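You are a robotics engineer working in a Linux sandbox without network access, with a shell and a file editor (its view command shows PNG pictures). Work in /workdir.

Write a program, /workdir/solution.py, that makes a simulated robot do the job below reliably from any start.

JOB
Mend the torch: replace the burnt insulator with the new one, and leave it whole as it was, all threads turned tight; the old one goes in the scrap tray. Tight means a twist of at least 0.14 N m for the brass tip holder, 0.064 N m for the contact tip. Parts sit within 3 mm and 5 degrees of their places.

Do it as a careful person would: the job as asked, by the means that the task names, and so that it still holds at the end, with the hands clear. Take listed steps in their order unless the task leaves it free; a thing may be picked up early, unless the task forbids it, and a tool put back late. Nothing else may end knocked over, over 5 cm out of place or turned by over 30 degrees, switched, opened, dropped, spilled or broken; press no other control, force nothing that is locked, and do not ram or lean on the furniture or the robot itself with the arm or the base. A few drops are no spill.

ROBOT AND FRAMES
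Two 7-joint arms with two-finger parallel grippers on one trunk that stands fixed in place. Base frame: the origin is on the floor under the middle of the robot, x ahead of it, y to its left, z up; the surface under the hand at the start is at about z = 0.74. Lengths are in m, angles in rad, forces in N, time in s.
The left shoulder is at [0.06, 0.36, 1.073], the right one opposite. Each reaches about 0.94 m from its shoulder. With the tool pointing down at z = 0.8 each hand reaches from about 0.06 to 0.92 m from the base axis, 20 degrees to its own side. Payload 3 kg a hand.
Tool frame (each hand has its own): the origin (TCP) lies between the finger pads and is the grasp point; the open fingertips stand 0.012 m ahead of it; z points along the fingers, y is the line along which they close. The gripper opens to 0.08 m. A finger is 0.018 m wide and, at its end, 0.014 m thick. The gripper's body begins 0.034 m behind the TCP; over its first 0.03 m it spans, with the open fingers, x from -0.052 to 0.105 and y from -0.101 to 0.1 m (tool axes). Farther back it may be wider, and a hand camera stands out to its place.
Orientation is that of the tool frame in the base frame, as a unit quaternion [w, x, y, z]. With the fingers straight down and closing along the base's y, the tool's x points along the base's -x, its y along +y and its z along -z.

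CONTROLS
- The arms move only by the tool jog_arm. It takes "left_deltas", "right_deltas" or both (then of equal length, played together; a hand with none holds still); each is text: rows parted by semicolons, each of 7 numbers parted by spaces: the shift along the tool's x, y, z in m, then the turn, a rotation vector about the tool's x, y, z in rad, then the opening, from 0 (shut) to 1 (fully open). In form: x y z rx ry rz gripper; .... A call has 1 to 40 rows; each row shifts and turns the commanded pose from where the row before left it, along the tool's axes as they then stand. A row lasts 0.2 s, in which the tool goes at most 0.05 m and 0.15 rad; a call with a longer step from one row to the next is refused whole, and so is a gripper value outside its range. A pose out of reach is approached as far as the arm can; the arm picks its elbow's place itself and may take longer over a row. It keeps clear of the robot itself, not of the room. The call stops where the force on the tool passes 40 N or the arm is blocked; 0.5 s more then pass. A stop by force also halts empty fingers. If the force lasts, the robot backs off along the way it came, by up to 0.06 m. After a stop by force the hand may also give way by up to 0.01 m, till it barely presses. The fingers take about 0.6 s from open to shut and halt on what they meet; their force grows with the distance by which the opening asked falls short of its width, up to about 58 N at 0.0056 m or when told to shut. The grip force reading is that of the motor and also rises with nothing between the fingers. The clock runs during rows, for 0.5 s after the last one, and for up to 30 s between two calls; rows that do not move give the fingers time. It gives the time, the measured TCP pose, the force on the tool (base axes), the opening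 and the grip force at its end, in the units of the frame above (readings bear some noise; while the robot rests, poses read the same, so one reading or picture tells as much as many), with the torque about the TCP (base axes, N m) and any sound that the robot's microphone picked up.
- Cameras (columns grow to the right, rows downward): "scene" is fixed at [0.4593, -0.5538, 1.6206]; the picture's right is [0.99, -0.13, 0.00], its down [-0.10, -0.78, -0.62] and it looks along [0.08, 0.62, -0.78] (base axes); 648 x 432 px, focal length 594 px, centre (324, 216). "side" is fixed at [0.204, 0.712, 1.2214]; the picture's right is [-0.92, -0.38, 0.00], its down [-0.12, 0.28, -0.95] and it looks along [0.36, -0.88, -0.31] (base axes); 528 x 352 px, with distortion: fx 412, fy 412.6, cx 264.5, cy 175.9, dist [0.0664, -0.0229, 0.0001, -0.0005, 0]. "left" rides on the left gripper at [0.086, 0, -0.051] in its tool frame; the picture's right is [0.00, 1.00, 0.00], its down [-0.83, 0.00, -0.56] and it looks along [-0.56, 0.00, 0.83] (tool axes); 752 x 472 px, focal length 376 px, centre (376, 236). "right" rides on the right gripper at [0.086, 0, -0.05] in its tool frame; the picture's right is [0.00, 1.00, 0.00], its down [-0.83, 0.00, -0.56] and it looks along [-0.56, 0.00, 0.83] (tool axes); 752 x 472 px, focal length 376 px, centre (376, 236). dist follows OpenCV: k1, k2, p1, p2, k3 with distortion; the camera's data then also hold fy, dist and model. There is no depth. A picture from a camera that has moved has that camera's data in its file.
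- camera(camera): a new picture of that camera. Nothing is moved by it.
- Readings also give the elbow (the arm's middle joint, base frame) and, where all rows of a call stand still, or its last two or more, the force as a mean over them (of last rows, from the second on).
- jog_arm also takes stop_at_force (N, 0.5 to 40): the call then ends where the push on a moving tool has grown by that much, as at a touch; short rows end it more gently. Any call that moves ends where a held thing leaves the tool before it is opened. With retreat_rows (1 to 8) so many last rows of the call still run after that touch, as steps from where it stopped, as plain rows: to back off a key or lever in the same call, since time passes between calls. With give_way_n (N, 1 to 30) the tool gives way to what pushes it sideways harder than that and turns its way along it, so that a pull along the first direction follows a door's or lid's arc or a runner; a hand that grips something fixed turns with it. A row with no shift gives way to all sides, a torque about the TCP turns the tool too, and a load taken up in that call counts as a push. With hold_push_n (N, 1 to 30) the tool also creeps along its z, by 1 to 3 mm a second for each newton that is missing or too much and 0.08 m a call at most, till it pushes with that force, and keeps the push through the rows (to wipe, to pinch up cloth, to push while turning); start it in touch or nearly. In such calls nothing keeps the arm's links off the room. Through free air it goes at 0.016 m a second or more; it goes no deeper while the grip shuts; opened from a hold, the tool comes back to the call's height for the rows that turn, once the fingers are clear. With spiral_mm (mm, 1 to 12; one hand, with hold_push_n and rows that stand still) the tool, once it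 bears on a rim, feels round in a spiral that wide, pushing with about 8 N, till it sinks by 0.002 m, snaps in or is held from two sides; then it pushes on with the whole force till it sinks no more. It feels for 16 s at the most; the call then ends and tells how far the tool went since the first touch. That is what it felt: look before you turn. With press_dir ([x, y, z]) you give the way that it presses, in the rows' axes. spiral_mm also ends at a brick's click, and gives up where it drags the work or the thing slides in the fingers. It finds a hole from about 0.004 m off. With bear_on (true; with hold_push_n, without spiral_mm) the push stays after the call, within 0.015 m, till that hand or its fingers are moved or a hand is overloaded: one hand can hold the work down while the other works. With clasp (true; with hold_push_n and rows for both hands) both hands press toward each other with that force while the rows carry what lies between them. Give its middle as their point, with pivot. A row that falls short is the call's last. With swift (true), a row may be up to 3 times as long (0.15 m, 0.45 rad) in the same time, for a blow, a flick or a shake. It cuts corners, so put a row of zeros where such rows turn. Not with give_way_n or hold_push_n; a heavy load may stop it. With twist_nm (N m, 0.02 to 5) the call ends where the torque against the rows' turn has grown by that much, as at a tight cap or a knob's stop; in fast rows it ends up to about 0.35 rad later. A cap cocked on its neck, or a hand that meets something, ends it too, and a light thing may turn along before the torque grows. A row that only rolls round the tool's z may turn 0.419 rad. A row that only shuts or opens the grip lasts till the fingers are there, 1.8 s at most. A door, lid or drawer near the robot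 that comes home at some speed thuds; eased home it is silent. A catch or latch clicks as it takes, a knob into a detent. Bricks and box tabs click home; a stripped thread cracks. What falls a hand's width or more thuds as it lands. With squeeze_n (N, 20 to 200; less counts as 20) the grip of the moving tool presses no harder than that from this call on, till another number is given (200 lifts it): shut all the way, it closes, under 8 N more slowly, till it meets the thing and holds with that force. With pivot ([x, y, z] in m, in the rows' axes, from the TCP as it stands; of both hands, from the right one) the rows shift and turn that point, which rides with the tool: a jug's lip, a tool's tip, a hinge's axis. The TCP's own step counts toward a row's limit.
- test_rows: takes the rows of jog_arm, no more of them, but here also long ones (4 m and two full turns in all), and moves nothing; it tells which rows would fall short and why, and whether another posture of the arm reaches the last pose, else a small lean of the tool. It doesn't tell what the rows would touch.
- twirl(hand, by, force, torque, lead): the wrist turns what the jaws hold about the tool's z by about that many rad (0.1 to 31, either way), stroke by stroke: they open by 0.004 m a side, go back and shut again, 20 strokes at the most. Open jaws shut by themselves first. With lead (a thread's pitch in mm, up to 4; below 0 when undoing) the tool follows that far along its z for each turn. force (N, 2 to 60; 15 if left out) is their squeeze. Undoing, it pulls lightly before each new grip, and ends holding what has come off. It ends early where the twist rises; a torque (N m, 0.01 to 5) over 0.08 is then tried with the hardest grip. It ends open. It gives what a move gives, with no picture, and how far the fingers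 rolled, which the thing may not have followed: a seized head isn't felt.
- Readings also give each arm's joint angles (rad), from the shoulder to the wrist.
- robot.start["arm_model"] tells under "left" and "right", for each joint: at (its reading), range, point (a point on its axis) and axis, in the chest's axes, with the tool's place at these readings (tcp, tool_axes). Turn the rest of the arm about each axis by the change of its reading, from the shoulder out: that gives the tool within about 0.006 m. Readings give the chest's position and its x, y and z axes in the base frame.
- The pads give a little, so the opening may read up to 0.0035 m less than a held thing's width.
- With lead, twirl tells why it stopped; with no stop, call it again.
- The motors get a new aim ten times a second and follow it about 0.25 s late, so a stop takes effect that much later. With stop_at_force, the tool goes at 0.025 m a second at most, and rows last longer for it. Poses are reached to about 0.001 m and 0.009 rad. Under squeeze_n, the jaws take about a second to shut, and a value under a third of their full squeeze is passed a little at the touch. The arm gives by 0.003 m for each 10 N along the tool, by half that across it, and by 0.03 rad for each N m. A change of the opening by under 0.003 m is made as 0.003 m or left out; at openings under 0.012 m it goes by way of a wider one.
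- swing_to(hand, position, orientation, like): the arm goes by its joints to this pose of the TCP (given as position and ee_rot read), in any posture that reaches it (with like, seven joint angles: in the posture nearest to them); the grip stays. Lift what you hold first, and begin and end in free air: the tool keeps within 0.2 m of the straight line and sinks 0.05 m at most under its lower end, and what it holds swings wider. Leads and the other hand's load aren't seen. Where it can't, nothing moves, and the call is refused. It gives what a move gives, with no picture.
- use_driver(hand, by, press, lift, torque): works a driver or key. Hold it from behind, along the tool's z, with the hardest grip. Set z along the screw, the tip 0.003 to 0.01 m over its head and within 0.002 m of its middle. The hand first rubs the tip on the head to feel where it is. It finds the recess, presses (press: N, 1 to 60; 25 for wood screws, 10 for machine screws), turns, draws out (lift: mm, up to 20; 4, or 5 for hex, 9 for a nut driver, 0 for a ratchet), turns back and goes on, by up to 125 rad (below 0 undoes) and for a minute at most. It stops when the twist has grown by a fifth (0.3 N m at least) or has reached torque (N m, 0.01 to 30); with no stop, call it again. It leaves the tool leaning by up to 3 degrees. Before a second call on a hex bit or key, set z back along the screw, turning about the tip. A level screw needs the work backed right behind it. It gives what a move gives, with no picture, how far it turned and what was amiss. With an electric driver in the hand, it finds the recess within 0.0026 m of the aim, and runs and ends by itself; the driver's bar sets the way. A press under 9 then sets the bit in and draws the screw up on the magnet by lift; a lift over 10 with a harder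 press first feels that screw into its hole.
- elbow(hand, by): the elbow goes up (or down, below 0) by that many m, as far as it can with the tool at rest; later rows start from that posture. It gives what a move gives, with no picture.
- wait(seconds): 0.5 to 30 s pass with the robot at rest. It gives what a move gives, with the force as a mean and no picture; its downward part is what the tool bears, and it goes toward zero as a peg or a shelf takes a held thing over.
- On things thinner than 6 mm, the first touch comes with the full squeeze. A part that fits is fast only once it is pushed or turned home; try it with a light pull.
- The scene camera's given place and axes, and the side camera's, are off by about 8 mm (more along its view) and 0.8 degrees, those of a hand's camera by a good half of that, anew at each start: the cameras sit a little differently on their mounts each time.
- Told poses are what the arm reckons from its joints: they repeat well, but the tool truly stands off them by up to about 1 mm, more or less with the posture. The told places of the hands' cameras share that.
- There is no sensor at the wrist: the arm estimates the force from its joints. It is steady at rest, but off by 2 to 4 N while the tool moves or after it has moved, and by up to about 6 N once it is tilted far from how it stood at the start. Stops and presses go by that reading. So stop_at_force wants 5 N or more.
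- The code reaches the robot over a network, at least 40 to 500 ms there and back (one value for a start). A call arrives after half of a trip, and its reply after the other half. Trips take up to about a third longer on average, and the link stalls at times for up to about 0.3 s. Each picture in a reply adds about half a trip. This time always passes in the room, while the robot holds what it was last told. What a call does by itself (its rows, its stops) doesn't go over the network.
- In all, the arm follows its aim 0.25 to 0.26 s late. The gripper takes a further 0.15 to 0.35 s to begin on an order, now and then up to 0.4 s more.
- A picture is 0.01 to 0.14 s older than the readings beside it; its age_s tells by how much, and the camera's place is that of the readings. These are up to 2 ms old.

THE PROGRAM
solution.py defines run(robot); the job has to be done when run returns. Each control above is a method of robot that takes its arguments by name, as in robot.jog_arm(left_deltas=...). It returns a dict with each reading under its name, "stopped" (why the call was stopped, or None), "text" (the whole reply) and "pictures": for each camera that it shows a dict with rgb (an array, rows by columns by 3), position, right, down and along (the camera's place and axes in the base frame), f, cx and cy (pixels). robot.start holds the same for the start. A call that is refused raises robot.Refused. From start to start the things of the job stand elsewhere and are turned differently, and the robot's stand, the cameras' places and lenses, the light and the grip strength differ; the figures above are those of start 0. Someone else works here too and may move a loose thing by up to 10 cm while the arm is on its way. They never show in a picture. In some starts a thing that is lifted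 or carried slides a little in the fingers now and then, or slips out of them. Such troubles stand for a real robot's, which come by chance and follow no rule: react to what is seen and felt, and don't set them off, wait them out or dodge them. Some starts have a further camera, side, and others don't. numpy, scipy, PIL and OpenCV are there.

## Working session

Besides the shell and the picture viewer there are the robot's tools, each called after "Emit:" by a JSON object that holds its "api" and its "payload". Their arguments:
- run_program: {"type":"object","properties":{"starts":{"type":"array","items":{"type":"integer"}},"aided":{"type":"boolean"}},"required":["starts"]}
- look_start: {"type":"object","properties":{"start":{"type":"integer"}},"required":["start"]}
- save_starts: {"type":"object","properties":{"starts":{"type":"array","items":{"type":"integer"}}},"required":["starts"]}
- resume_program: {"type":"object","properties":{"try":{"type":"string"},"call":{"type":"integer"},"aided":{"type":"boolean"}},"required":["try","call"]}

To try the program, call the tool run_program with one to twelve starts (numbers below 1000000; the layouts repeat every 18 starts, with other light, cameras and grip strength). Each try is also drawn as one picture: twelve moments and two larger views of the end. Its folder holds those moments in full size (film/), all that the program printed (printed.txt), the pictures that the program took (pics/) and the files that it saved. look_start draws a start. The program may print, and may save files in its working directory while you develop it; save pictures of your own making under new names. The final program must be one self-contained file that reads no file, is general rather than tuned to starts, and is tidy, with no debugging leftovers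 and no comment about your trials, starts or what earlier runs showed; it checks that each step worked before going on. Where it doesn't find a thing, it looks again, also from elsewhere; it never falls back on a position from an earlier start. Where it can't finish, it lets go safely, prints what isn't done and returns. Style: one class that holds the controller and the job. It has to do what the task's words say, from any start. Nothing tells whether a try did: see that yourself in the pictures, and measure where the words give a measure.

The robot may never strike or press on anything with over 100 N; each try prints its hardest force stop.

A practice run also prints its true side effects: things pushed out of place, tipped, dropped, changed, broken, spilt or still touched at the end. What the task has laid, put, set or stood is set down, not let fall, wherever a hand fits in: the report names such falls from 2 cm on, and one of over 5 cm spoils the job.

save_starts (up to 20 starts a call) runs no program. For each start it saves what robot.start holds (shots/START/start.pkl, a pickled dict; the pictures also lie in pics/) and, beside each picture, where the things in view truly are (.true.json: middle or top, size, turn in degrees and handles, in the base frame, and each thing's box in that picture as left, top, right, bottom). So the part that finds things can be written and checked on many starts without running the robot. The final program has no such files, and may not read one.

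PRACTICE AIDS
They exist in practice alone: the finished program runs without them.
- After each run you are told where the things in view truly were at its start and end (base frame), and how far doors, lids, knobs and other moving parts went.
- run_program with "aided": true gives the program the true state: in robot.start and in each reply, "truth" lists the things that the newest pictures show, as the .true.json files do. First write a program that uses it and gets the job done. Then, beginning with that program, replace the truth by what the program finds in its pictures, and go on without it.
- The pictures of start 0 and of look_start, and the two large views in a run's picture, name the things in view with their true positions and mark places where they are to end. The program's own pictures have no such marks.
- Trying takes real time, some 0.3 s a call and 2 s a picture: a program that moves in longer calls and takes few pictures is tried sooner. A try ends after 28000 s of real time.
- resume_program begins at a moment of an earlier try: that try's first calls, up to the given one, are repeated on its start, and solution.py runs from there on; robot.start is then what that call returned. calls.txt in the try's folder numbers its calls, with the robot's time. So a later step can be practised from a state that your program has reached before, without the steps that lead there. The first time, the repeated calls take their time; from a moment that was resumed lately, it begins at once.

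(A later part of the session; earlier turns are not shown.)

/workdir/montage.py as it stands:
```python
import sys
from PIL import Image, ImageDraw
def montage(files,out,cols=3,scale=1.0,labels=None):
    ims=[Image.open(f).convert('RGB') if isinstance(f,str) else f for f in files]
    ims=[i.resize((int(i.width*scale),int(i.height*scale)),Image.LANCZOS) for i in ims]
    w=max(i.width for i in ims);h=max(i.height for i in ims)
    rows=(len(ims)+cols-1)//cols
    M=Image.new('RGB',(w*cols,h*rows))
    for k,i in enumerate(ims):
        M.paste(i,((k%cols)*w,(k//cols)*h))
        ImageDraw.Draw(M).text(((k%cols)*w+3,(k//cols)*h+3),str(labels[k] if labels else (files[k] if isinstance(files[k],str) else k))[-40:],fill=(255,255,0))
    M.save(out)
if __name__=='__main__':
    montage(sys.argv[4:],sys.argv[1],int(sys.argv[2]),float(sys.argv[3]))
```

```bash
cd /workdir; cat > lib.py <<'E'
import numpy as np, cv2, time
from scipy.spatial.transform import Rotation as Rot
from PIL import Image
DOWN=np.array([[-1.,0,0],[0,1,0],[0,0,-1]])
def Rz(a): return Rot.from_rotvec([0,0,a]).as_matrix()
def Ry(a): return Rot.from_rotvec([0,a,0]).as_matrix()
def Rx(a): return Rot.from_rotvec([a,0,0]).as_matrix()
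class Base:
    def __init__(s,robot):
        s.robot=robot; s.r=robot.start; s.grip={'left':1.0,'right':1.0}
        for h in s.grip: s.grip[h]=min(1,s.r[h+'_finger_gap']/0.08)
    def pose(s,h='right'):
        q=s.r[h+'_ee_rot']
        return np.array(s.r[h+'_position']),Rot.from_quat([q[1],q[2],q[3],q[0]]).as_matrix()
    def show(s,tag='',h='right'):
        r=s.r
        extra=[l for l in r['text'].split('\n') if not l.startswith(('left_','right_','chest','time'))]
        p,R=s.pose(h)
        print(tag,'t',r['time'],'p',r[h+'_position'],'rv',np.round(Rot.from_matrix(R@DOWN.T).as_rotvec(),4),'F',r[h+'_wrist_force'],'M',r[h+'_moment'],'gap',r[h+'_finger_gap'],r[h+'_grip_force'],'j7',r[h+'_joint angles'][6],'stop',r['stopped'],extra,flush=True)
    def jog(s,rows,h='right',**k):
        t=';'.join(' '.join('%.6f'%v for v in row) for row in rows)
        s.r=s.robot.jog_arm(**{h+'_deltas':t},**k); s.grip[h]=rows[-1][6]
        return s.r
    def move(s,p,R=None,h='right',g=None,step=0.04,rstep=0.12,tail=0,**k):
        p0,R0=s.pose(h); p=np.array(p,float)
        if R is None: R=R0
        if g is None: g=s.grip[h]
        rv=Rot.from_matrix(R0.T@R).as_rotvec()
        n=int(max(1,np.ceil(np.linalg.norm(p-p0)/step),np.ceil(np.linalg.norm(rv)/rstep)))
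        rows=[];Rc=R0
        for i in range(n):
            rows.append([*(Rc.T@(p-p0)/n),*(rv/n),g]); Rc=Rc@Rot.from_rotvec(rv/n).as_matrix()
        rows+=[[0]*6+[g]]*tail
        for i in range(0,len(rows),40):
            s.jog(rows[i:i+40],h,**k)
            if s.r['stopped']: break
        return s.r
    def cam(s,c='right'):
        s.r=s.robot.camera(camera=c); return s.r['pictures'][c]
E
cat > mk.sh <<'E'
#!/bin/bash
cat lib.py $1 > solution.py
E
chmod +x mk.sh
cat > e1.py <<'E'
def run(robot):
    b=Base(robot)
    T=np.array([0.59,-0.1,0])
    print(robot.start.keys())
    b.move([0.45,0.3,1.2],h='left'); b.show('l','left'); print(b.r['text']); print(b.r['pictures'].keys())
    b.move([0.6,0.0,1.1],DOWN); b.show('a')
    r=robot.camera(camera='right'); print(r.keys(), r['text'])
    b.move([0.72,-0.0,1.05],Ry(-0.3)@DOWN); b.show('a'); b.cam()
    b.move([0.72,0.1,1.05],Ry(-0.3)@DOWN); b.show('a'); b.cam()
    b.move([0.72,-0.1,1.05],Ry(-0.3)@DOWN); b.show('a'); b.cam()
    b.move([0.59,-0.1,1.0],DOWN); b.show('a'); b.cam()
    b.move([0.59,-0.1,0.96],DOWN); b.show('a'); b.cam()
    b.move([0.52,-0.1,0.96],DOWN); b.show('a'); b.cam()
    b.move([0.52,-0.1,0.86],DOWN); b.show('a'); b.cam()
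    b.move([0.52,-0.25,0.86],DOWN); b.show('a'); b.cam()
    b.move([0.57,-0.25,0.80],DOWN); b.show('a'); b.cam()
    b.move([0.57,-0.35,0.80],DOWN); b.show('a'); b.cam()
    b.move([0.50,-0.3,0.79],DOWN); b.show('a'); b.cam()
    b.move([0.57,-0.3,1.0],DOWN); b.show('a')
    b.move([0.57,0.0,1.0],DOWN); b.show('a')
    b.move([0.57,0.0,0.8],Rz(0.0)@DOWN,g=0.5); b.show('a'); b.cam()
    b.move([0.57,0.0,1.0],DOWN); b.show('a')
E
./mk.sh e1.py
```

```text
(no output)
```

Emit:
{"api": "run_program", "payload": {"starts": [0], "aided": true}}

```text
start 0: the program crashed; ended at 6 s after 5 calls; force stops 0; side effects: none; picture: runs/002_start0/film.png
truly, at the start (base frame, m): new insulator middle [0.57, -0.001, 0.75], turned 67.0 degrees; steel nozzle ring middle [0.59, -0.1, 0.861], turned -90.0 degrees; contact tip middle [0.59, -0.1, 0.917], turned -90.0 degrees; gas nozzle middle [0.59, -0.1, 0.902], turned -90.0 degrees; burnt insulator middle [0.59, -0.1, 0.855], turned -90.0 degrees; torch scrap top [0.467, 0.049, 0.744], turned 2.0 degrees
truly, at the end (base frame, m): new insulator middle [0.57, -0.001, 0.75], turned 67.0 degrees; steel nozzle ring middle [0.59, -0.1, 0.861], turned -90.0 degrees; contact tip middle [0.59, -0.1, 0.917], turned -90.0 degrees; gas nozzle middle [0.59, -0.1, 0.902], turned -90.0 degrees; burnt insulator middle [0.59, -0.1, 0.855], turned -90.0 degrees; torch scrap top [0.467, 0.049, 0.744], turned 2.0 degrees; leaflet middle [0.888, -0.007, 0.873], turned -80.0 degrees; scrap tray middle [0.467, 0.049, 0.755], turned 2.0 degrees
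dict_keys(['stopped', 'text', 'time', 'left_position', 'left_ee_rot', 'left_wrist_force', 'left_moment', 'left_finger_gap', 'left_grip_force', 'left_joint angles', 'left_elbow', 'right_position', 'right_ee_rot', 'right_wrist_force', 'right_moment', 'right_finger_gap', 'right_grip_force', 'right_joint angles', 'right_elbow', 'chest position', 'chest axes', 'truth', 'pictures', 'arm_model'])
l t 1.5 p [0.4499, 0.2992, 1.2] rv [-0.002  0.     0.   ] F [2.7, -0.5, 2.2] M [0.09, 0.24, 0.12] gap 0.08 0.1 j7 0.136 stop None ["left joints allow a turn about the tool's z of: [4.887, -2.967]"]
time: 1.5
left_position: [0.4499, 0.2992, 1.2]
left_ee_rot: [0.0, 0.0, 1.0, -0.001]
left_wrist_force: [2.7, -0.5, 2.2]
left_moment: [0.09, 0.24, 0.12]
left_finger_gap: 0.08
left_grip_force: 0.1
left_joint angles: [0.11, -0.522, 0.033, 2.257, 0.019, 1.407, 0.136]
left_elbow: [-0.0259, 0.3671, 1.3879]
right_position: [0.4581, -0.2379, 1.1682]
right_ee_rot: [-0.001, 0.0, 1.0, 0.0]
right_wrist_force: [0.5, 0.0, 1.6]
right_moment: [0.09, 0.04, 0.08]
right_finger_gap: 0.08
right_grip_force: 0.0
right_joint angles: [0.15, -0.456, 0.124, 2.279, 0.056, 1.318, 0.246]
right_elbow: [-0.0059, -0.36, 1.393]
left joints allow a turn about the tool's z of: [4.887, -2.967]
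chest position: [0.0001, -0.0001, 1.0726]
chest axes: [[1.0, 0.0001, -0.0001], [-0.0001, 1.0, 0.0001], [0.0001, -0.0001, 1.0]]
dict_keys([])
a t 3.7 p [0.5991, -0.0007, 1.1004] rv [-0.004  0.004  0.   ] F [0.2, -0.2, 1.5] M [0.2, 0.0, 0.02] gap 0.08 0.1 j7 0.653 stop None ["right joints allow a turn about the tool's z of: [1.396, -4.712]"]
dict_keys(['stopped', 'text', 'taken', 'truth', 'pictures']) taken
a t 5.3 p [0.7208, 0.0008, 1.0505] rv [ 0.004 -0.301  0.   ] F [0.1, -0.5, 1.3] M [0.15, 0.1, 0.06] gap 0.08 0.1 j7 0.7 stop None ["right joints allow a turn about the tool's z of: [1.571, -4.538]"]
Traceback (most recent call last):
  File "solution.py", line 48, in run
    b.move([0.72,0.1,1.05],Ry(-0.3)@DOWN); b.show('a'); b.cam()
    ~~~~~~^^^^^^^^^^^^^^^^^^^^^^^^^^^^^^^
  File "solution.py", line 25, in move
    p0,R0=s.pose(h); p=np.array(p,float)
          ~~~~~~^^^
  File "solution.py", line 13, in pose
    q=s.r[h+'_ee_rot']
      ~~~^^^^^^^^^^^^^
KeyError: 'right_ee_rot'
```

```bash
cd /workdir; sed -i "s/s.r=s.robot.camera(camera=c); return s.r\['pictures'\]\[c\]/s.c=s.robot.camera(camera=c); return s.c['pictures'][c]/" lib.py; ./mk.sh e1.py
```

```text
(no output)
```

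Emit:
{"api": "run_program", "payload": {"starts": [0], "aided": true}}

```text
start 0: the program ran to its end; ended at 29 s after 30 calls; force stops 1, the hardest at 40 N; side effects: none; picture: runs/003_start0/film.png
truly, at the start (base frame, m): new insulator middle [0.57, -0.001, 0.75], turned 67.0 degrees; steel nozzle ring middle [0.59, -0.1, 0.861], turned -90.0 degrees; contact tip middle [0.59, -0.1, 0.917], turned -90.0 degrees; gas nozzle middle [0.59, -0.1, 0.902], turned -90.0 degrees; burnt insulator middle [0.59, -0.1, 0.855], turned -90.0 degrees; torch scrap top [0.467, 0.049, 0.744], turned 2.0 degrees
truly, at the end (base frame, m): new insulator middle [0.57, -0.001, 0.75], turned 67.0 degrees; steel nozzle ring middle [0.59, -0.1, 0.861], turned -90.0 degrees; contact tip middle [0.59, -0.1, 0.917], turned -90.0 degrees; gas nozzle middle [0.59, -0.1, 0.902], turned -90.0 degrees; burnt insulator middle [0.59, -0.1, 0.855], turned -90.0 degrees; torch scrap top [0.467, 0.049, 0.744], turned 2.0 degrees; scrap tray middle [0.467, 0.049, 0.755], turned 2.0 degrees; leaflet middle [0.888, -0.007, 0.873], turned -80.0 degrees
one ["right joints allow a turn about the tool's z of: [1.571, -4.712]"]
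a t 14.4 p [0.5204, -0.1008, 0.9586] rv [ 0.004  0.002 -0.002] F [0.8, -0.3, 1.4] M [0.14, 0.18, 0.03] gap 0.08 0.1 j7 0.539 stop None ["right joints allow a turn about the tool's z of: [1.571, -4.189]"]
a t 15.8 p [0.5201, -0.0991, 0.861] rv [ 0.    -0.002  0.   ] F [1.1, -0.4, 1.8] M [0.15, 0.19, 0.06] gap 0.08 0.1 j7 0.62 stop None ["right joints allow a turn about the tool's z of: [1.571, -4.887]"]
a t 17.4 p [0.5202, -0.2507, 0.8608] rv [ 0.004 -0.002  0.002] F [-0.5, 1.4, 1.2] M [-0.01, 0.12, 0.03] gap 0.08 0.1 j7 0.278 stop None ["right joints allow a turn about the tool's z of: [1.92, -4.538]"]
a t 18.6 p [0.5697, -0.2502, 0.7988] rv [-0.004  0.008  0.   ] F [-0.5, 0.1, 1.2] M [0.09, 0.01, -0.05] gap 0.08 0.0 j7 0.337 stop None ["right joints allow a turn about the tool's z of: [2.618, -4.538]"]
a t 20.0 p [0.5697, -0.3492, 0.8001] rv [ 0.    -0.006  0.004] F [0.5, 0.0, 1.6] M [0.15, 0.15, -0.01] gap 0.08 0.0 j7 0.127 stop None ["right joints allow a turn about the tool's z of: [2.793, -4.363]"]
a t 21.4 p [0.4998, -0.3004, 0.7902] rv [-0.002  0.    -0.008] F [0.3, 0.4, 1.5] M [0.1, -0.07, -0.04] gap 0.08 0.0 j7 0.272 stop None ["right joints allow a turn about the tool's z of: [2.793, -4.538]"]
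a t 23.4 p [0.5711, -0.3, 1.0006] rv [0.002 0.    0.002] F [0.3, -0.2, 1.1] M [0.14, 0.02, -0.03] gap 0.08 0.0 j7 0.112 stop None ["right joints allow a turn about the tool's z of: [1.92, -3.665]"]
a t 25.7 p [0.5699, -0.0002, 1.0001] rv [-0.004 -0.002  0.   ] F [-0.2, 0.1, 0.9] M [0.27, -0.03, 0.02] gap 0.08 0.0 j7 0.714 stop None ["right joints allow a turn about the tool's z of: [1.396, -4.887]"]
a t 27.2 p [0.5698, 0.0004, 0.9003] rv [0.002 0.002 0.002] F [-1.7, 1.5, 4.3] M [-0.22, -0.02, -0.12] gap 0.04 0.0 j7 0.771 stop stopped in row 5 (right hand): the force on the tool passed its limit at 40 N (the readings are from after the stop); the commanded pose is now the measured one ["right joints allow a turn about the tool's z of: [1.396, -4.887]", 'stops so far: 1, the hardest at 40 N', 'stopped in row 5 (right hand): the force on the tool passed its limit at 40 N (the readings are from after the stop); the commanded pose is now the measured one']
a t 28.6 p [0.5711, -0.0001, 1.0] rv [0.002 0.002 0.002] F [0.7, 0.1, 0.0] M [0.04, 0.05, -0.11] gap 0.04 0.1 j7 0.716 stop None ["right joints allow a turn about the tool's z of: [1.396, -4.887]", 'stops so far: 1, the hardest at 40 N']
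```

```bash
cd /workdir; ls runs/003_start0 runs/003_start0/pics; cat runs/003_start0/calls.txt | cut -c1-150 | head -40; python3 montage.py tmp/a.png 2 1.0 $(ls runs/003_start0/pics/*right.png | sed -n 2,5p);  python3 montage.py tmp/b.png 3 0.85 $(ls runs/003_start0/pics/*right.png | sed -n 6,20p)
```

```text
runs/003_start0:
calls.txt
film
film.png
pics
printed.txt
solution.py

runs/003_start0/pics:
000_left.json
000_left.png
000_right.json
000_right.png
000_scene.json
000_scene.png
000_side.json
000_side.png
003_right.json
003_right.png
006_right.json
006_right.png
008_right.json
008_right.png
010_right.json
010_right.png
013_right.json
013_right.png
015_right.json
015_right.png
017_right.json
017_right.png
019_right.json
019_right.png
022_right.json
022_right.png
024_right.json
024_right.png
026_right.json
026_right.png
028_right.json
028_right.png
033_right.json
033_right.png
1 1.5 s jog_arm
2 3.7 s jog_arm
3 3.8 s camera
4 5.4 s jog_arm
5 5.5 s camera
6 7.7 s jog_arm
7 7.8 s camera
8 9.5 s jog_arm
9 9.6 s camera
10 11.2 s jog_arm
11 11.3 s camera
12 13.2 s jog_arm
13 13.3 s camera
14 14.4 s jog_arm
15 14.5 s camera
16 15.8 s jog_arm
17 15.9 s camera
18 17.4 s jog_arm
19 17.5 s camera
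20 18.6 s jog_arm
21 18.7 s camera
22 20.0 s jog_arm
23 20.1 s camera
24 21.4 s jog_arm
25 21.5 s camera
26 23.4 s jog_arm
27 25.7 s jog_arm
28 27.2 s jog_arm
29 27.3 s camera
30 28.6 s jog_arm
```

View /workdir/tmp/a.png

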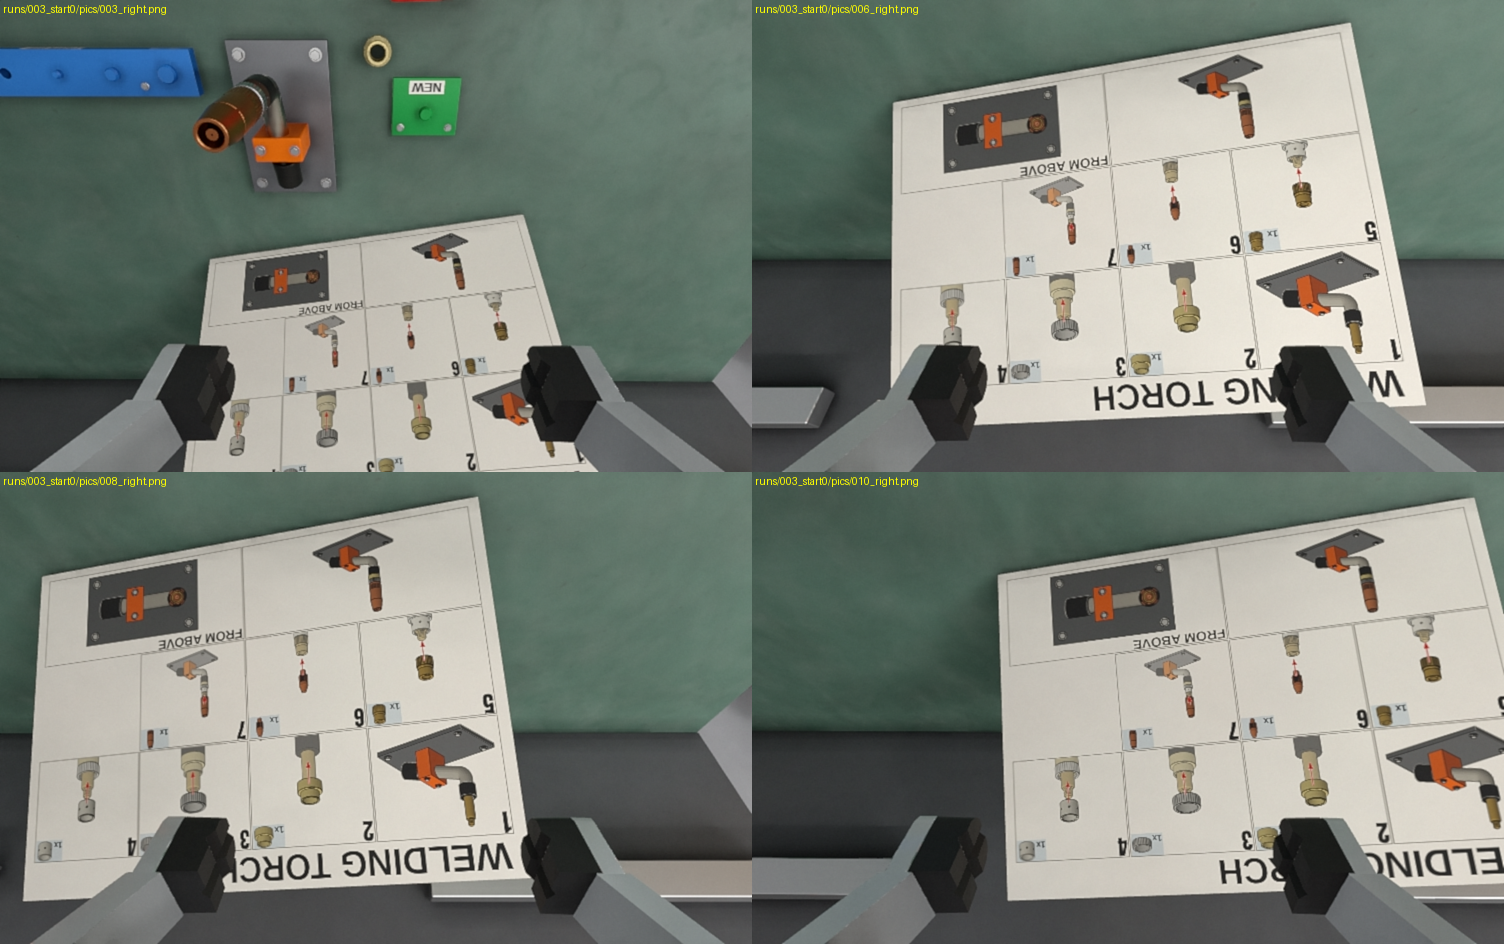

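View /workdir/tmp/b.png

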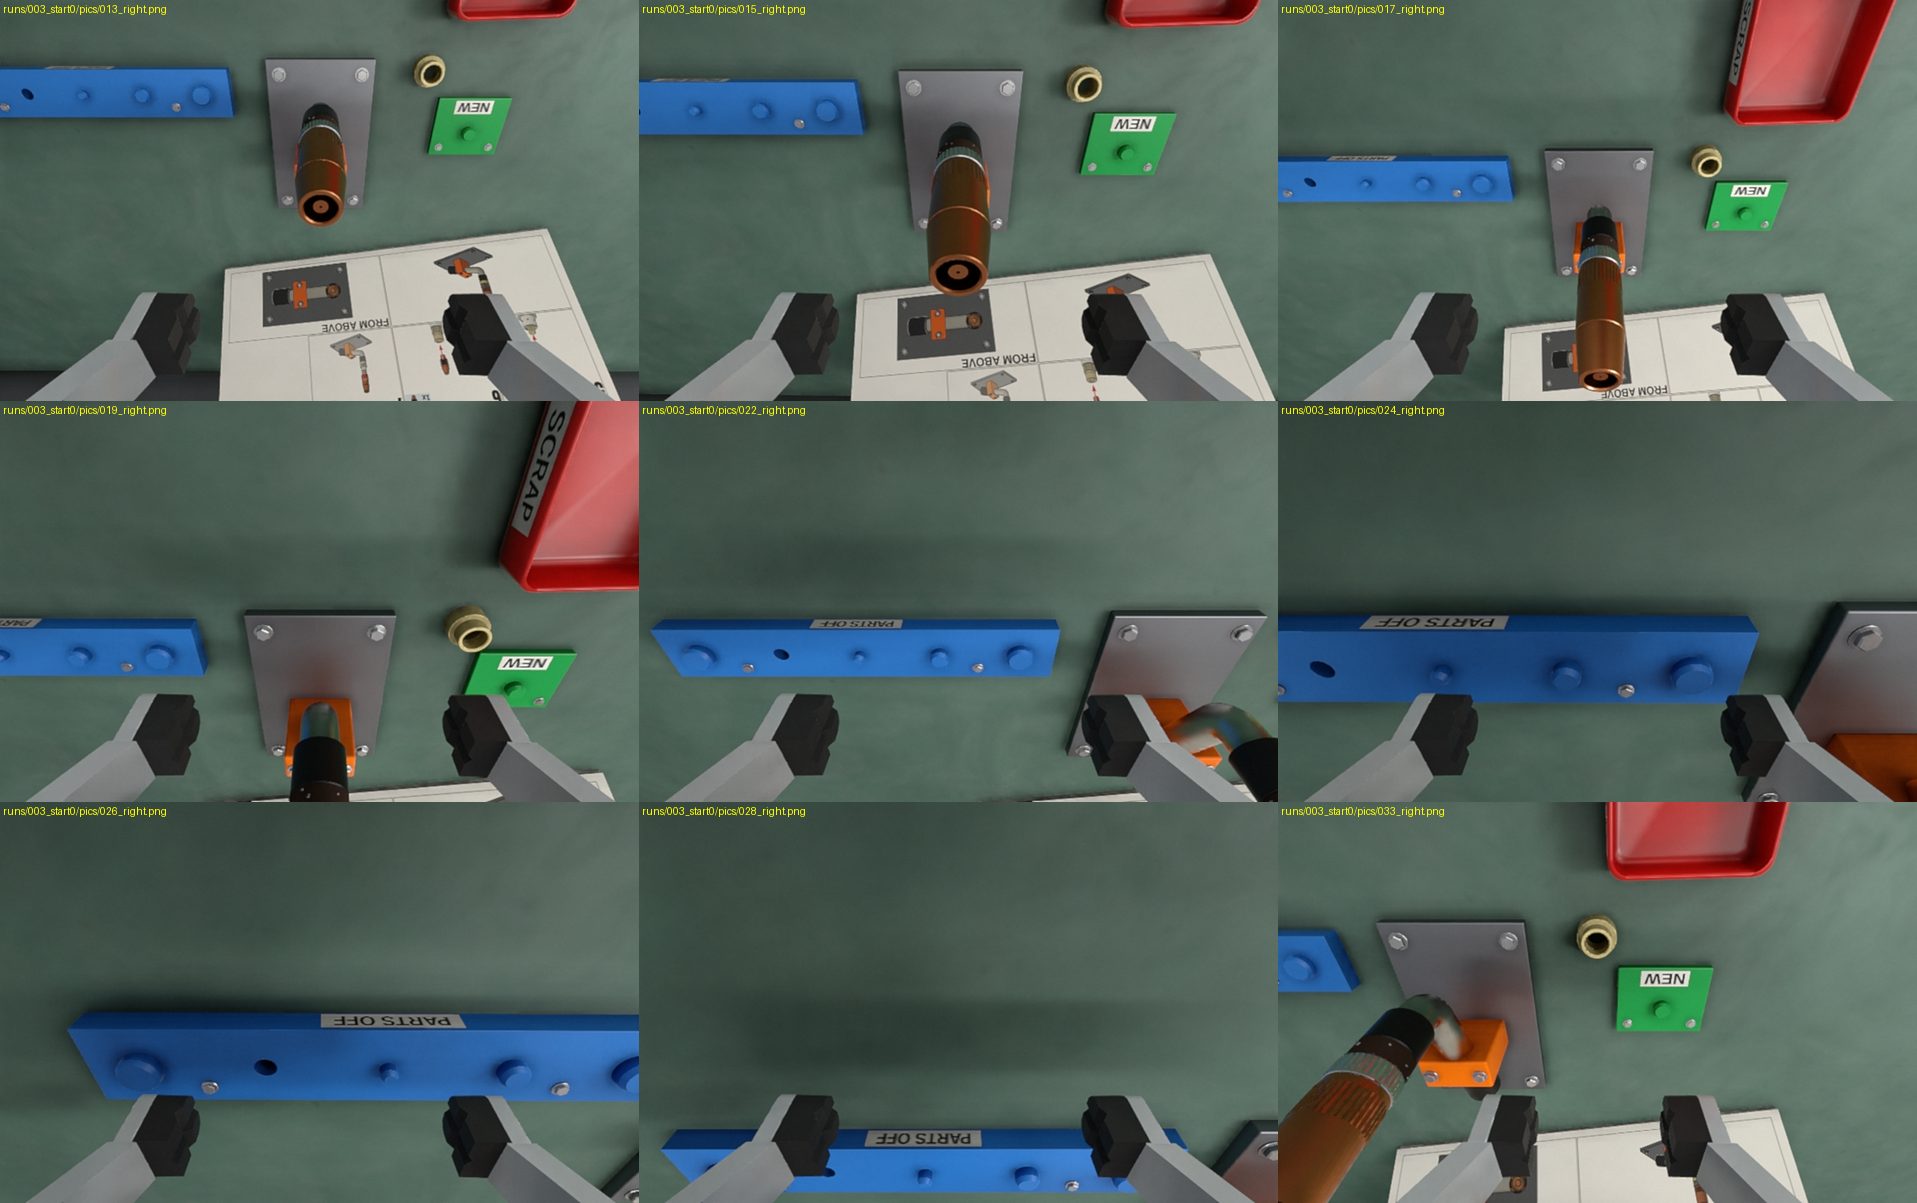

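```bash
cd /workdir; python3 -c "
from PIL import Image
im=Image.open('runs/003_start0/pics/008_right.png').rotate(180).crop((220,40,740,400)); im.resize((im.width*3,im.height*3),Image.LANCZOS).save('tmp/a.png')"
```

```text
(no output)
```

View /workdir/tmp/a.png

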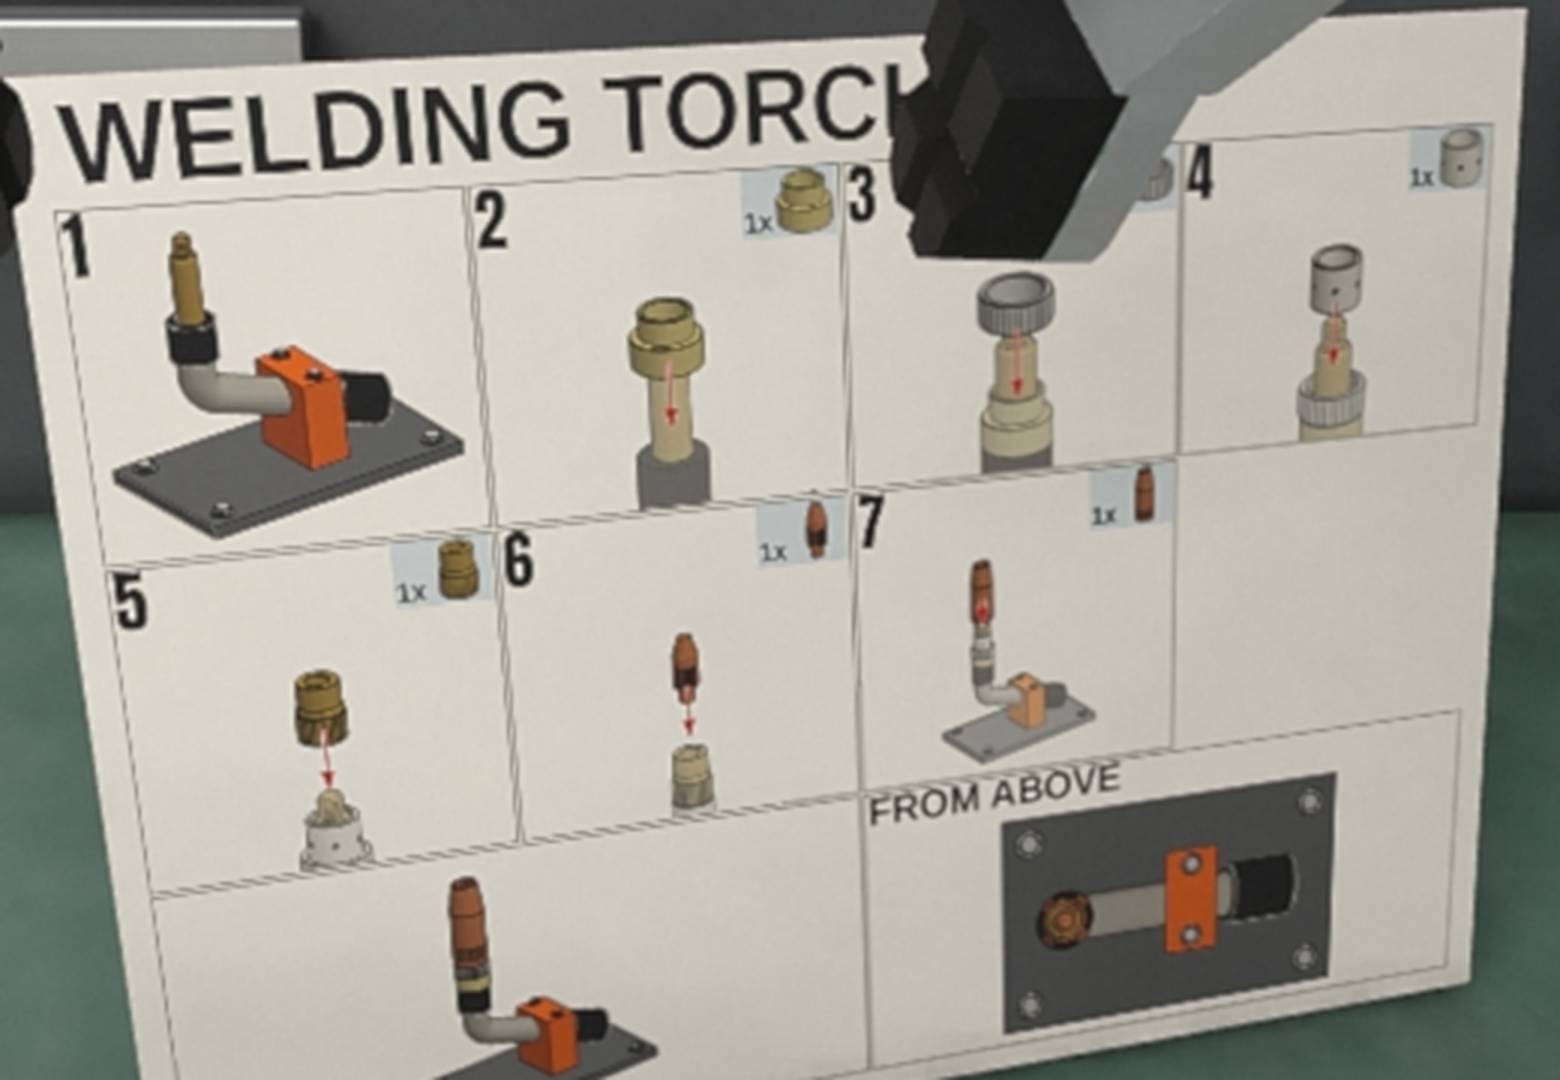

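```bash
cd /workdir; python3 -c "
import pickle
for s in range(18):
    d=pickle.load(open(f'shots/{s}/start.pkl','rb'))
    for c in ('right','left'):
        p=d['pictures'][c]; print(s,c,p['rgb'].shape,p['f'],p['cx'],p['cy'],p.get('dist'),p.get('model'),(p['position']-d[c+'_position']).round(4),p['along'],end=' | ')
    print(list(d['pictures']))
"
cat > e2.py <<'E'
def lookat(campos,target,up=(0,0,1)):
    # tool pose such that camera at campos looks at target
    al=np.array(target,float)-campos; al/=np.linalg.norm(al)
    dn=-np.array(up,float); dn-=al*(dn@al); dn/=np.linalg.norm(dn)
    rt=np.cross(dn,al)
    C=np.c_[rt,dn,al]; Ct=np.array([[0,1,0],[-0.8278,0,-0.561],[-0.561,0,0.8278]]).T
    R=C@Ct.T
    R=Rot.from_matrix(R).as_matrix()
    return np.array(campos)-R@[0.086,0,-0.05],R
def run(robot):
    b=Base(robot)
    T=np.array([0.59,-0.1,0])
    b.move([0.59,-0.1,1.0],DOWN); b.show('a')
    for d in ([0,0,0],[0.0003,0,0],[0.0003,0,0],[0.0003,0,0],[0.0003,0,0],[0.0003,0,0],[-0.0003,0,0],[-0.0003,0,0],[-0.0003,0,0],[-0.0003,0,0],[-0.0003,0,0],[-0.0003,0,0],[-0.0003,0,0],[0,0.0005,0],[0,0.0005,0],[0,0.0005,0],[0,-0.0005,0],[0,-0.0005,0],[0,-0.0005,0],[0,-0.0005,0],[0,0,0.01],[0,0,0.01],[0,0,-0.01],[0,0,-0.01]):
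        b.jog([[*d,0,0,0,1]]); b.show(str(d))
    b.r=robot.wait(seconds=2); b.show('wait')
    for i in range(6):
        b.move([0.59,-0.1,1.0],DOWN); b.show('conv')
    b.move([0.55,-0.3,1.1],DOWN)
    # left hand as observer
    R=Rz(-np.pi/2)@Ry(-1.0)@DOWN
    r=robot.swing_to(hand='left',position=[0.59,0.05,0.95],orientation=list(np.roll(Rot.from_matrix(R).as_quat(),1))); b.r=r; b.show('sw','left')
    b.cam('left')
    b.move([0.59,0.0,0.93],R,h='left'); b.show('l','left'); b.cam('left')
    print(b.c['truth'])
E
./mk.sh e2.py
```

```text
0 right (472, 752, 3) 375.8 376.0 236.0 None None [-0.0865 -0.0002  0.0518] [ 5.610e-01 -6.000e-04 -8.278e-01] | 0 left (472, 752, 3) 375.8 376.0 236.0 None None [-0.0855 -0.0006  0.0514] [ 5.616e-01 -7.000e-04 -8.275e-01] | ['scene', 'right', 'left', 'side']
1 right (472, 752, 3) 375.8 376.0 236.0 None None [-0.0862 -0.0003  0.0513] [ 0.5616  0.0011 -0.8274] | 1 left (472, 752, 3) 375.8 376.0 236.0 None None [-0.0853 -0.0002  0.0511] [ 5.620e-01  5.000e-04 -8.272e-01] | ['scene', 'right', 'left', 'side']
2 right (472, 752, 3) 375.8 376.0 236.0 None None [-0.0861 -0.0005  0.0511] [ 5.619e-01 -2.000e-04 -8.272e-01] | 2 left (472, 752, 3) 375.8 376.0 236.0 None None [-0.0856  0.0001  0.0508] [ 5.618e-01  2.000e-04 -8.273e-01] | ['scene', 'right', 'left', 'side']
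3 right (472, 752, 3) 375.8 376.0 236.0 None None [-0.0861  0.0005  0.0516] [ 5.621e-01  4.000e-04 -8.270e-01] | 3 left (472, 752, 3) 375.8 376.0 236.0 None None [-0.0871  0.0001  0.0514] [ 5.623e-01  2.000e-04 -8.270e-01] | ['scene', 'right', 'left', 'side']
4 right (472, 752, 3) 375.8 376.0 236.0 None None [-0.0859 -0.0003  0.0512] [ 0.5625  0.0015 -0.8268] | 4 left (472, 752, 3) 375.8 376.0 236.0 None None [-0.0858  0.0007  0.0512] [ 0.5626  0.0013 -0.8267] | ['scene', 'right', 'left', 'side']
5 right (472, 752, 3) 375.8 376.0 236.0 None None [-0.0864 -0.0001  0.0517] [ 5.611e-01  8.000e-04 -8.278e-01] | 5 left (472, 752, 3) 375.8 376.0 236.0 None None [-0.0856 -0.001   0.0517] [ 0.5588  0.0021 -0.8293] | ['scene', 'right', 'left', 'side']
6 right (472, 752, 3) 375.8 376.0 236.0 None None [-0.0868  0.0001  0.0513] [ 0.5625  0.0009 -0.8267] | 6 left (472, 752, 3) 375.8 376.0 236.0 None None [-0.0863 -0.0007  0.0511] [ 5.625e-01 -3.000e-04 -8.268e-01] | ['scene', 'right', 'left', 'side']
7 right (472, 752, 3) 375.8 376.0 236.0 None None [-0.0862  0.0004  0.0515] [ 0.5625  0.0014 -0.8268] | 7 left (472, 752, 3) 375.8 376.0 236.0 None None [-0.087  -0.0006  0.0514] [ 0.5613  0.0009 -0.8276] | ['scene', 'right', 'left', 'side']
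8 right (472, 752, 3) 375.8 376.0 236.0 None None [-0.0867 -0.0001  0.0516] [ 0.562   0.0011 -0.8271] | 8 left (472, 752, 3) 375.8 376.0 236.0 None None [-0.0859 -0.0009  0.0513] [ 0.5619  0.0014 -0.8272] | ['scene', 'right', 'left', 'side']
9 right (472, 752, 3) 375.8 376.0 236.0 None None [-0.0862  0.0005  0.0511] [ 5.620e-01 -1.000e-04 -8.272e-01] | 9 left (472, 752, 3) 375.8 376.0 236.0 None None [-0.0869  0.0001  0.0508] [ 0.5624  0.0012 -0.8269] | ['scene', 'right', 'left', 'side']
10 right (472, 752, 3) 375.8 376.0 236.0 None None [-0.0863 -0.0001  0.0515] [ 5.604e-01 -5.000e-04 -8.283e-01] | 10 left (472, 752, 3) 375.8 376.0 236.0 None None [-0.0853 -0.0004  0.051 ] [ 5.618e-01  4.000e-04 -8.272e-01] | ['scene', 'right', 'left', 'side']
11 right (472, 752, 3) 375.8 376.0 236.0 None None [-0.0864  0.0001  0.0509] [ 5.662e-01 -1.000e-04 -8.242e-01] | 11 left (472, 752, 3) 375.8 376.0 236.0 None None [-0.0867 -0.0006  0.0509] [ 0.5633 -0.001  -0.8262] | ['scene', 'right', 'left', 'side']
12 right (472, 752, 3) 375.8 376.0 236.0 None None [-0.0862  0.0003  0.0513] [ 5.626e-01 -2.000e-04 -8.267e-01] | 12 left (472, 752, 3) 375.8 376.0 236.0 None None [-0.0872 -0.0002  0.0513] [ 5.626e-01 -1.000e-04 -8.268e-01] | ['scene', 'right', 'left', 'side']
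13 right (472, 752, 3) 375.8 376.0 236.0 None None [-0.0856  0.0001  0.0517] [ 5.614e-01 -2.000e-04 -8.275e-01] | 13 left (472, 752, 3) 375.8 376.0 236.0 None None [-0.0865  0.0008  0.0517] [ 5.618e-01  1.000e-04 -8.273e-01] | ['scene', 'right', 'left', 'side']
14 right (472, 752, 3) 375.8 376.0 236.0 None None [-0.0869  0.0001  0.0513] [ 5.631e-01  5.000e-04 -8.264e-01] | 14 left (472, 752, 3) 375.8 376.0 236.0 None None [-0.0864 -0.0007  0.051 ] [ 5.624e-01  2.000e-04 -8.268e-01] | ['scene', 'right', 'left', 'side']
15 right (472, 752, 3) 375.8 376.0 236.0 None None [-0.0864  0.0001  0.0512] [ 5.629e-01 -1.000e-04 -8.266e-01] | 15 left (472, 752, 3) 375.8 376.0 236.0 None None [-0.0856 -0.0006  0.0512] [ 5.613e-01  6.000e-04 -8.277e-01] | ['scene', 'right', 'left', 'side']
16 right (472, 752, 3) 375.8 376.0 236.0 None None [-0.0867  0.0003  0.0516] [ 5.629e-01 -2.000e-04 -8.265e-01] | 16 left (472, 752, 3) 375.8 376.0 236.0 None None [-0.0869 -0.0003  0.0512] [ 5.625e-01 -2.000e-04 -8.268e-01] | ['scene', 'right', 'left', 'side']
17 right (472, 752, 3) 375.8 376.0 236.0 None None [-0.0869  0.      0.0512] [ 5.634e-01  7.000e-04 -8.262e-01] | 17 left (472, 752, 3) 375.8 376.0 236.0 None None [-0.0861 -0.0008  0.051 ] [ 5.636e-01  4.000e-04 -8.260e-01] | ['scene', 'right', 'left', 'side']
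```

Emit:
{"api": "run_program", "payload": {"starts": [0], "aided": true}}

```text
start 0: the program ran to its end; ended at 39 s after 37 calls; force stops 0; side effects: none; picture: runs/004_start0/film.png
truly, at the start (base frame, m): new insulator middle [0.57, -0.001, 0.75], turned 67.0 degrees; steel nozzle ring middle [0.59, -0.1, 0.861], turned -90.0 degrees; contact tip middle [0.59, -0.1, 0.917], turned -90.0 degrees; gas nozzle middle [0.59, -0.1, 0.902], turned -90.0 degrees; burnt insulator middle [0.59, -0.1, 0.855], turned -90.0 degrees; torch scrap top [0.467, 0.049, 0.744], turned 2.0 degrees
truly, at the end (base frame, m): new insulator middle [0.57, -0.001, 0.75], turned 67.0 degrees; steel nozzle ring middle [0.59, -0.1, 0.861], turned -90.0 degrees; contact tip middle [0.59, -0.1, 0.917], turned -90.0 degrees; gas nozzle middle [0.59, -0.1, 0.902], turned -90.0 degrees; burnt insulator middle [0.59, -0.1, 0.855], turned -90.0 degrees; torch scrap top [0.467, 0.049, 0.744], turned 2.0 degrees; scrap tray middle [0.467, 0.049, 0.755], turned 2.0 degrees; leaflet middle [0.888, -0.007, 0.873], turned -80.0 degrees
turn about the tool's z of: [1.571, -4.189]"]
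conv t 27.8 p [0.5895, -0.0992, 0.9994] rv [-0.002 -0.008  0.   ] F [-0.2, -0.3, 1.0] M [0.17, -0.03, -0.06] gap 0.08 0.1 j7 0.504 stop None ["right joints allow a turn about the tool's z of: [1.571, -4.189]"]
conv t 28.6 p [0.5904, -0.1009, 1.0001] rv [0.    0.002 0.   ] F [-0.6, 0.5, 0.8] M [0.07, -0.02, -0.01] gap 0.08 0.1 j7 0.496 stop None ["right joints allow a turn about the tool's z of: [1.571, -4.189]"]
conv t 29.4 p [0.5896, -0.0994, 1.0001] rv [0.    0.002 0.   ] F [-0.6, 0.4, 1.5] M [0.13, 0.01, -0.02] gap 0.08 0.1 j7 0.499 stop None ["right joints allow a turn about the tool's z of: [1.571, -4.189]"]
conv t 30.2 p [0.5904, -0.0994, 1.0004] rv [0.    0.002 0.   ] F [-0.6, -0.1, 0.4] M [0.1, -0.02, -0.02] gap 0.08 0.1 j7 0.499 stop None ["right joints allow a turn about the tool's z of: [1.571, -4.189]"]
conv t 31.1 p [0.5899, -0.1008, 0.999] rv [0.    0.002 0.   ] F [0.1, 0.3, 1.4] M [0.12, 0.02, -0.06] gap 0.08 0.0 j7 0.497 stop None ["right joints allow a turn about the tool's z of: [1.571, -4.189]"]
sw t 37.2 p [0.5901, 0.05, 0.9503] rv [-0.7768 -0.7791 -1.4226] F [1.8, 0.9, 1.0] M [0.03, 0.24, 0.3] gap 0.08 0.1 j7 -2.253 stop None []
l t 38.4 p [0.5898, 0.0003, 0.9298] rv [-0.7823 -0.7754 -1.4312] F [2.1, 2.3, 2.2] M [0.0, 0.28, 0.03] gap 0.08 0.2 j7 -2.257 stop None ["left joints allow a turn about the tool's z of: [1.396, -4.189]"]
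[{'name': 'new insulator', 'centre': [0.57, -0.001, 0.75], 'size': [0.027, 0.027, 0.02], 'yaw': 67.0, 'tilt': 0, 'foot_top_z': [0.74, 0.76]}, {'name': 'steel nozzle ring', 'centre': [0.59, -0.1, 0.861], 'size': [0.028, 0.028, 0.011], 'yaw': -90.0, 'tilt': 0, 'foot_top_z': [0.856, 0.867]}, {'name': 'contact tip', 'centre': [0.59, -0.1, 0.917], 'size': [0.012, 0.012, 0.034], 'yaw': -90.0, 'tilt': 0, 'foot_top_z': [0.9, 0.934]}, {'name': 'gas nozzle', 'centre': [0.59, -0.1, 0.902], 'size': [0.027, 0.027, 0.069], 'yaw': -90.0, 'tilt': 0, 'foot_top_z': [0.867, 0.936]}, {'name': 'burnt insulator', 'centre': [0.59, -0.1, 0.855], 'size': [0.027, 0.027, 0.02], 'yaw': -90.0, 'tilt': 0, 'foot_top_z': [0.845, 0.865]}, {'name': 'torch scrap', 'top': [0.467, 0.049, 0.744], 'size': [0.114, 0.084], 'yaw': 2.0}, {'name': 'scrap tray', 'centre': [0.467, 0.049, 0.755], 'size': [0.12, 0.09, 0.03], 'yaw': 2.0, 'tilt': 0, 'foot_top_z': [0.74, 0.77]}, {'name': 'leaflet', 'centre': [0.888, -0.007, 0.873], 'size': [0.42, 0.193, 0.265], 'yaw': -80.0, 'tilt': 0, 'foot_top_z': [0.74, 1.005]}]
```

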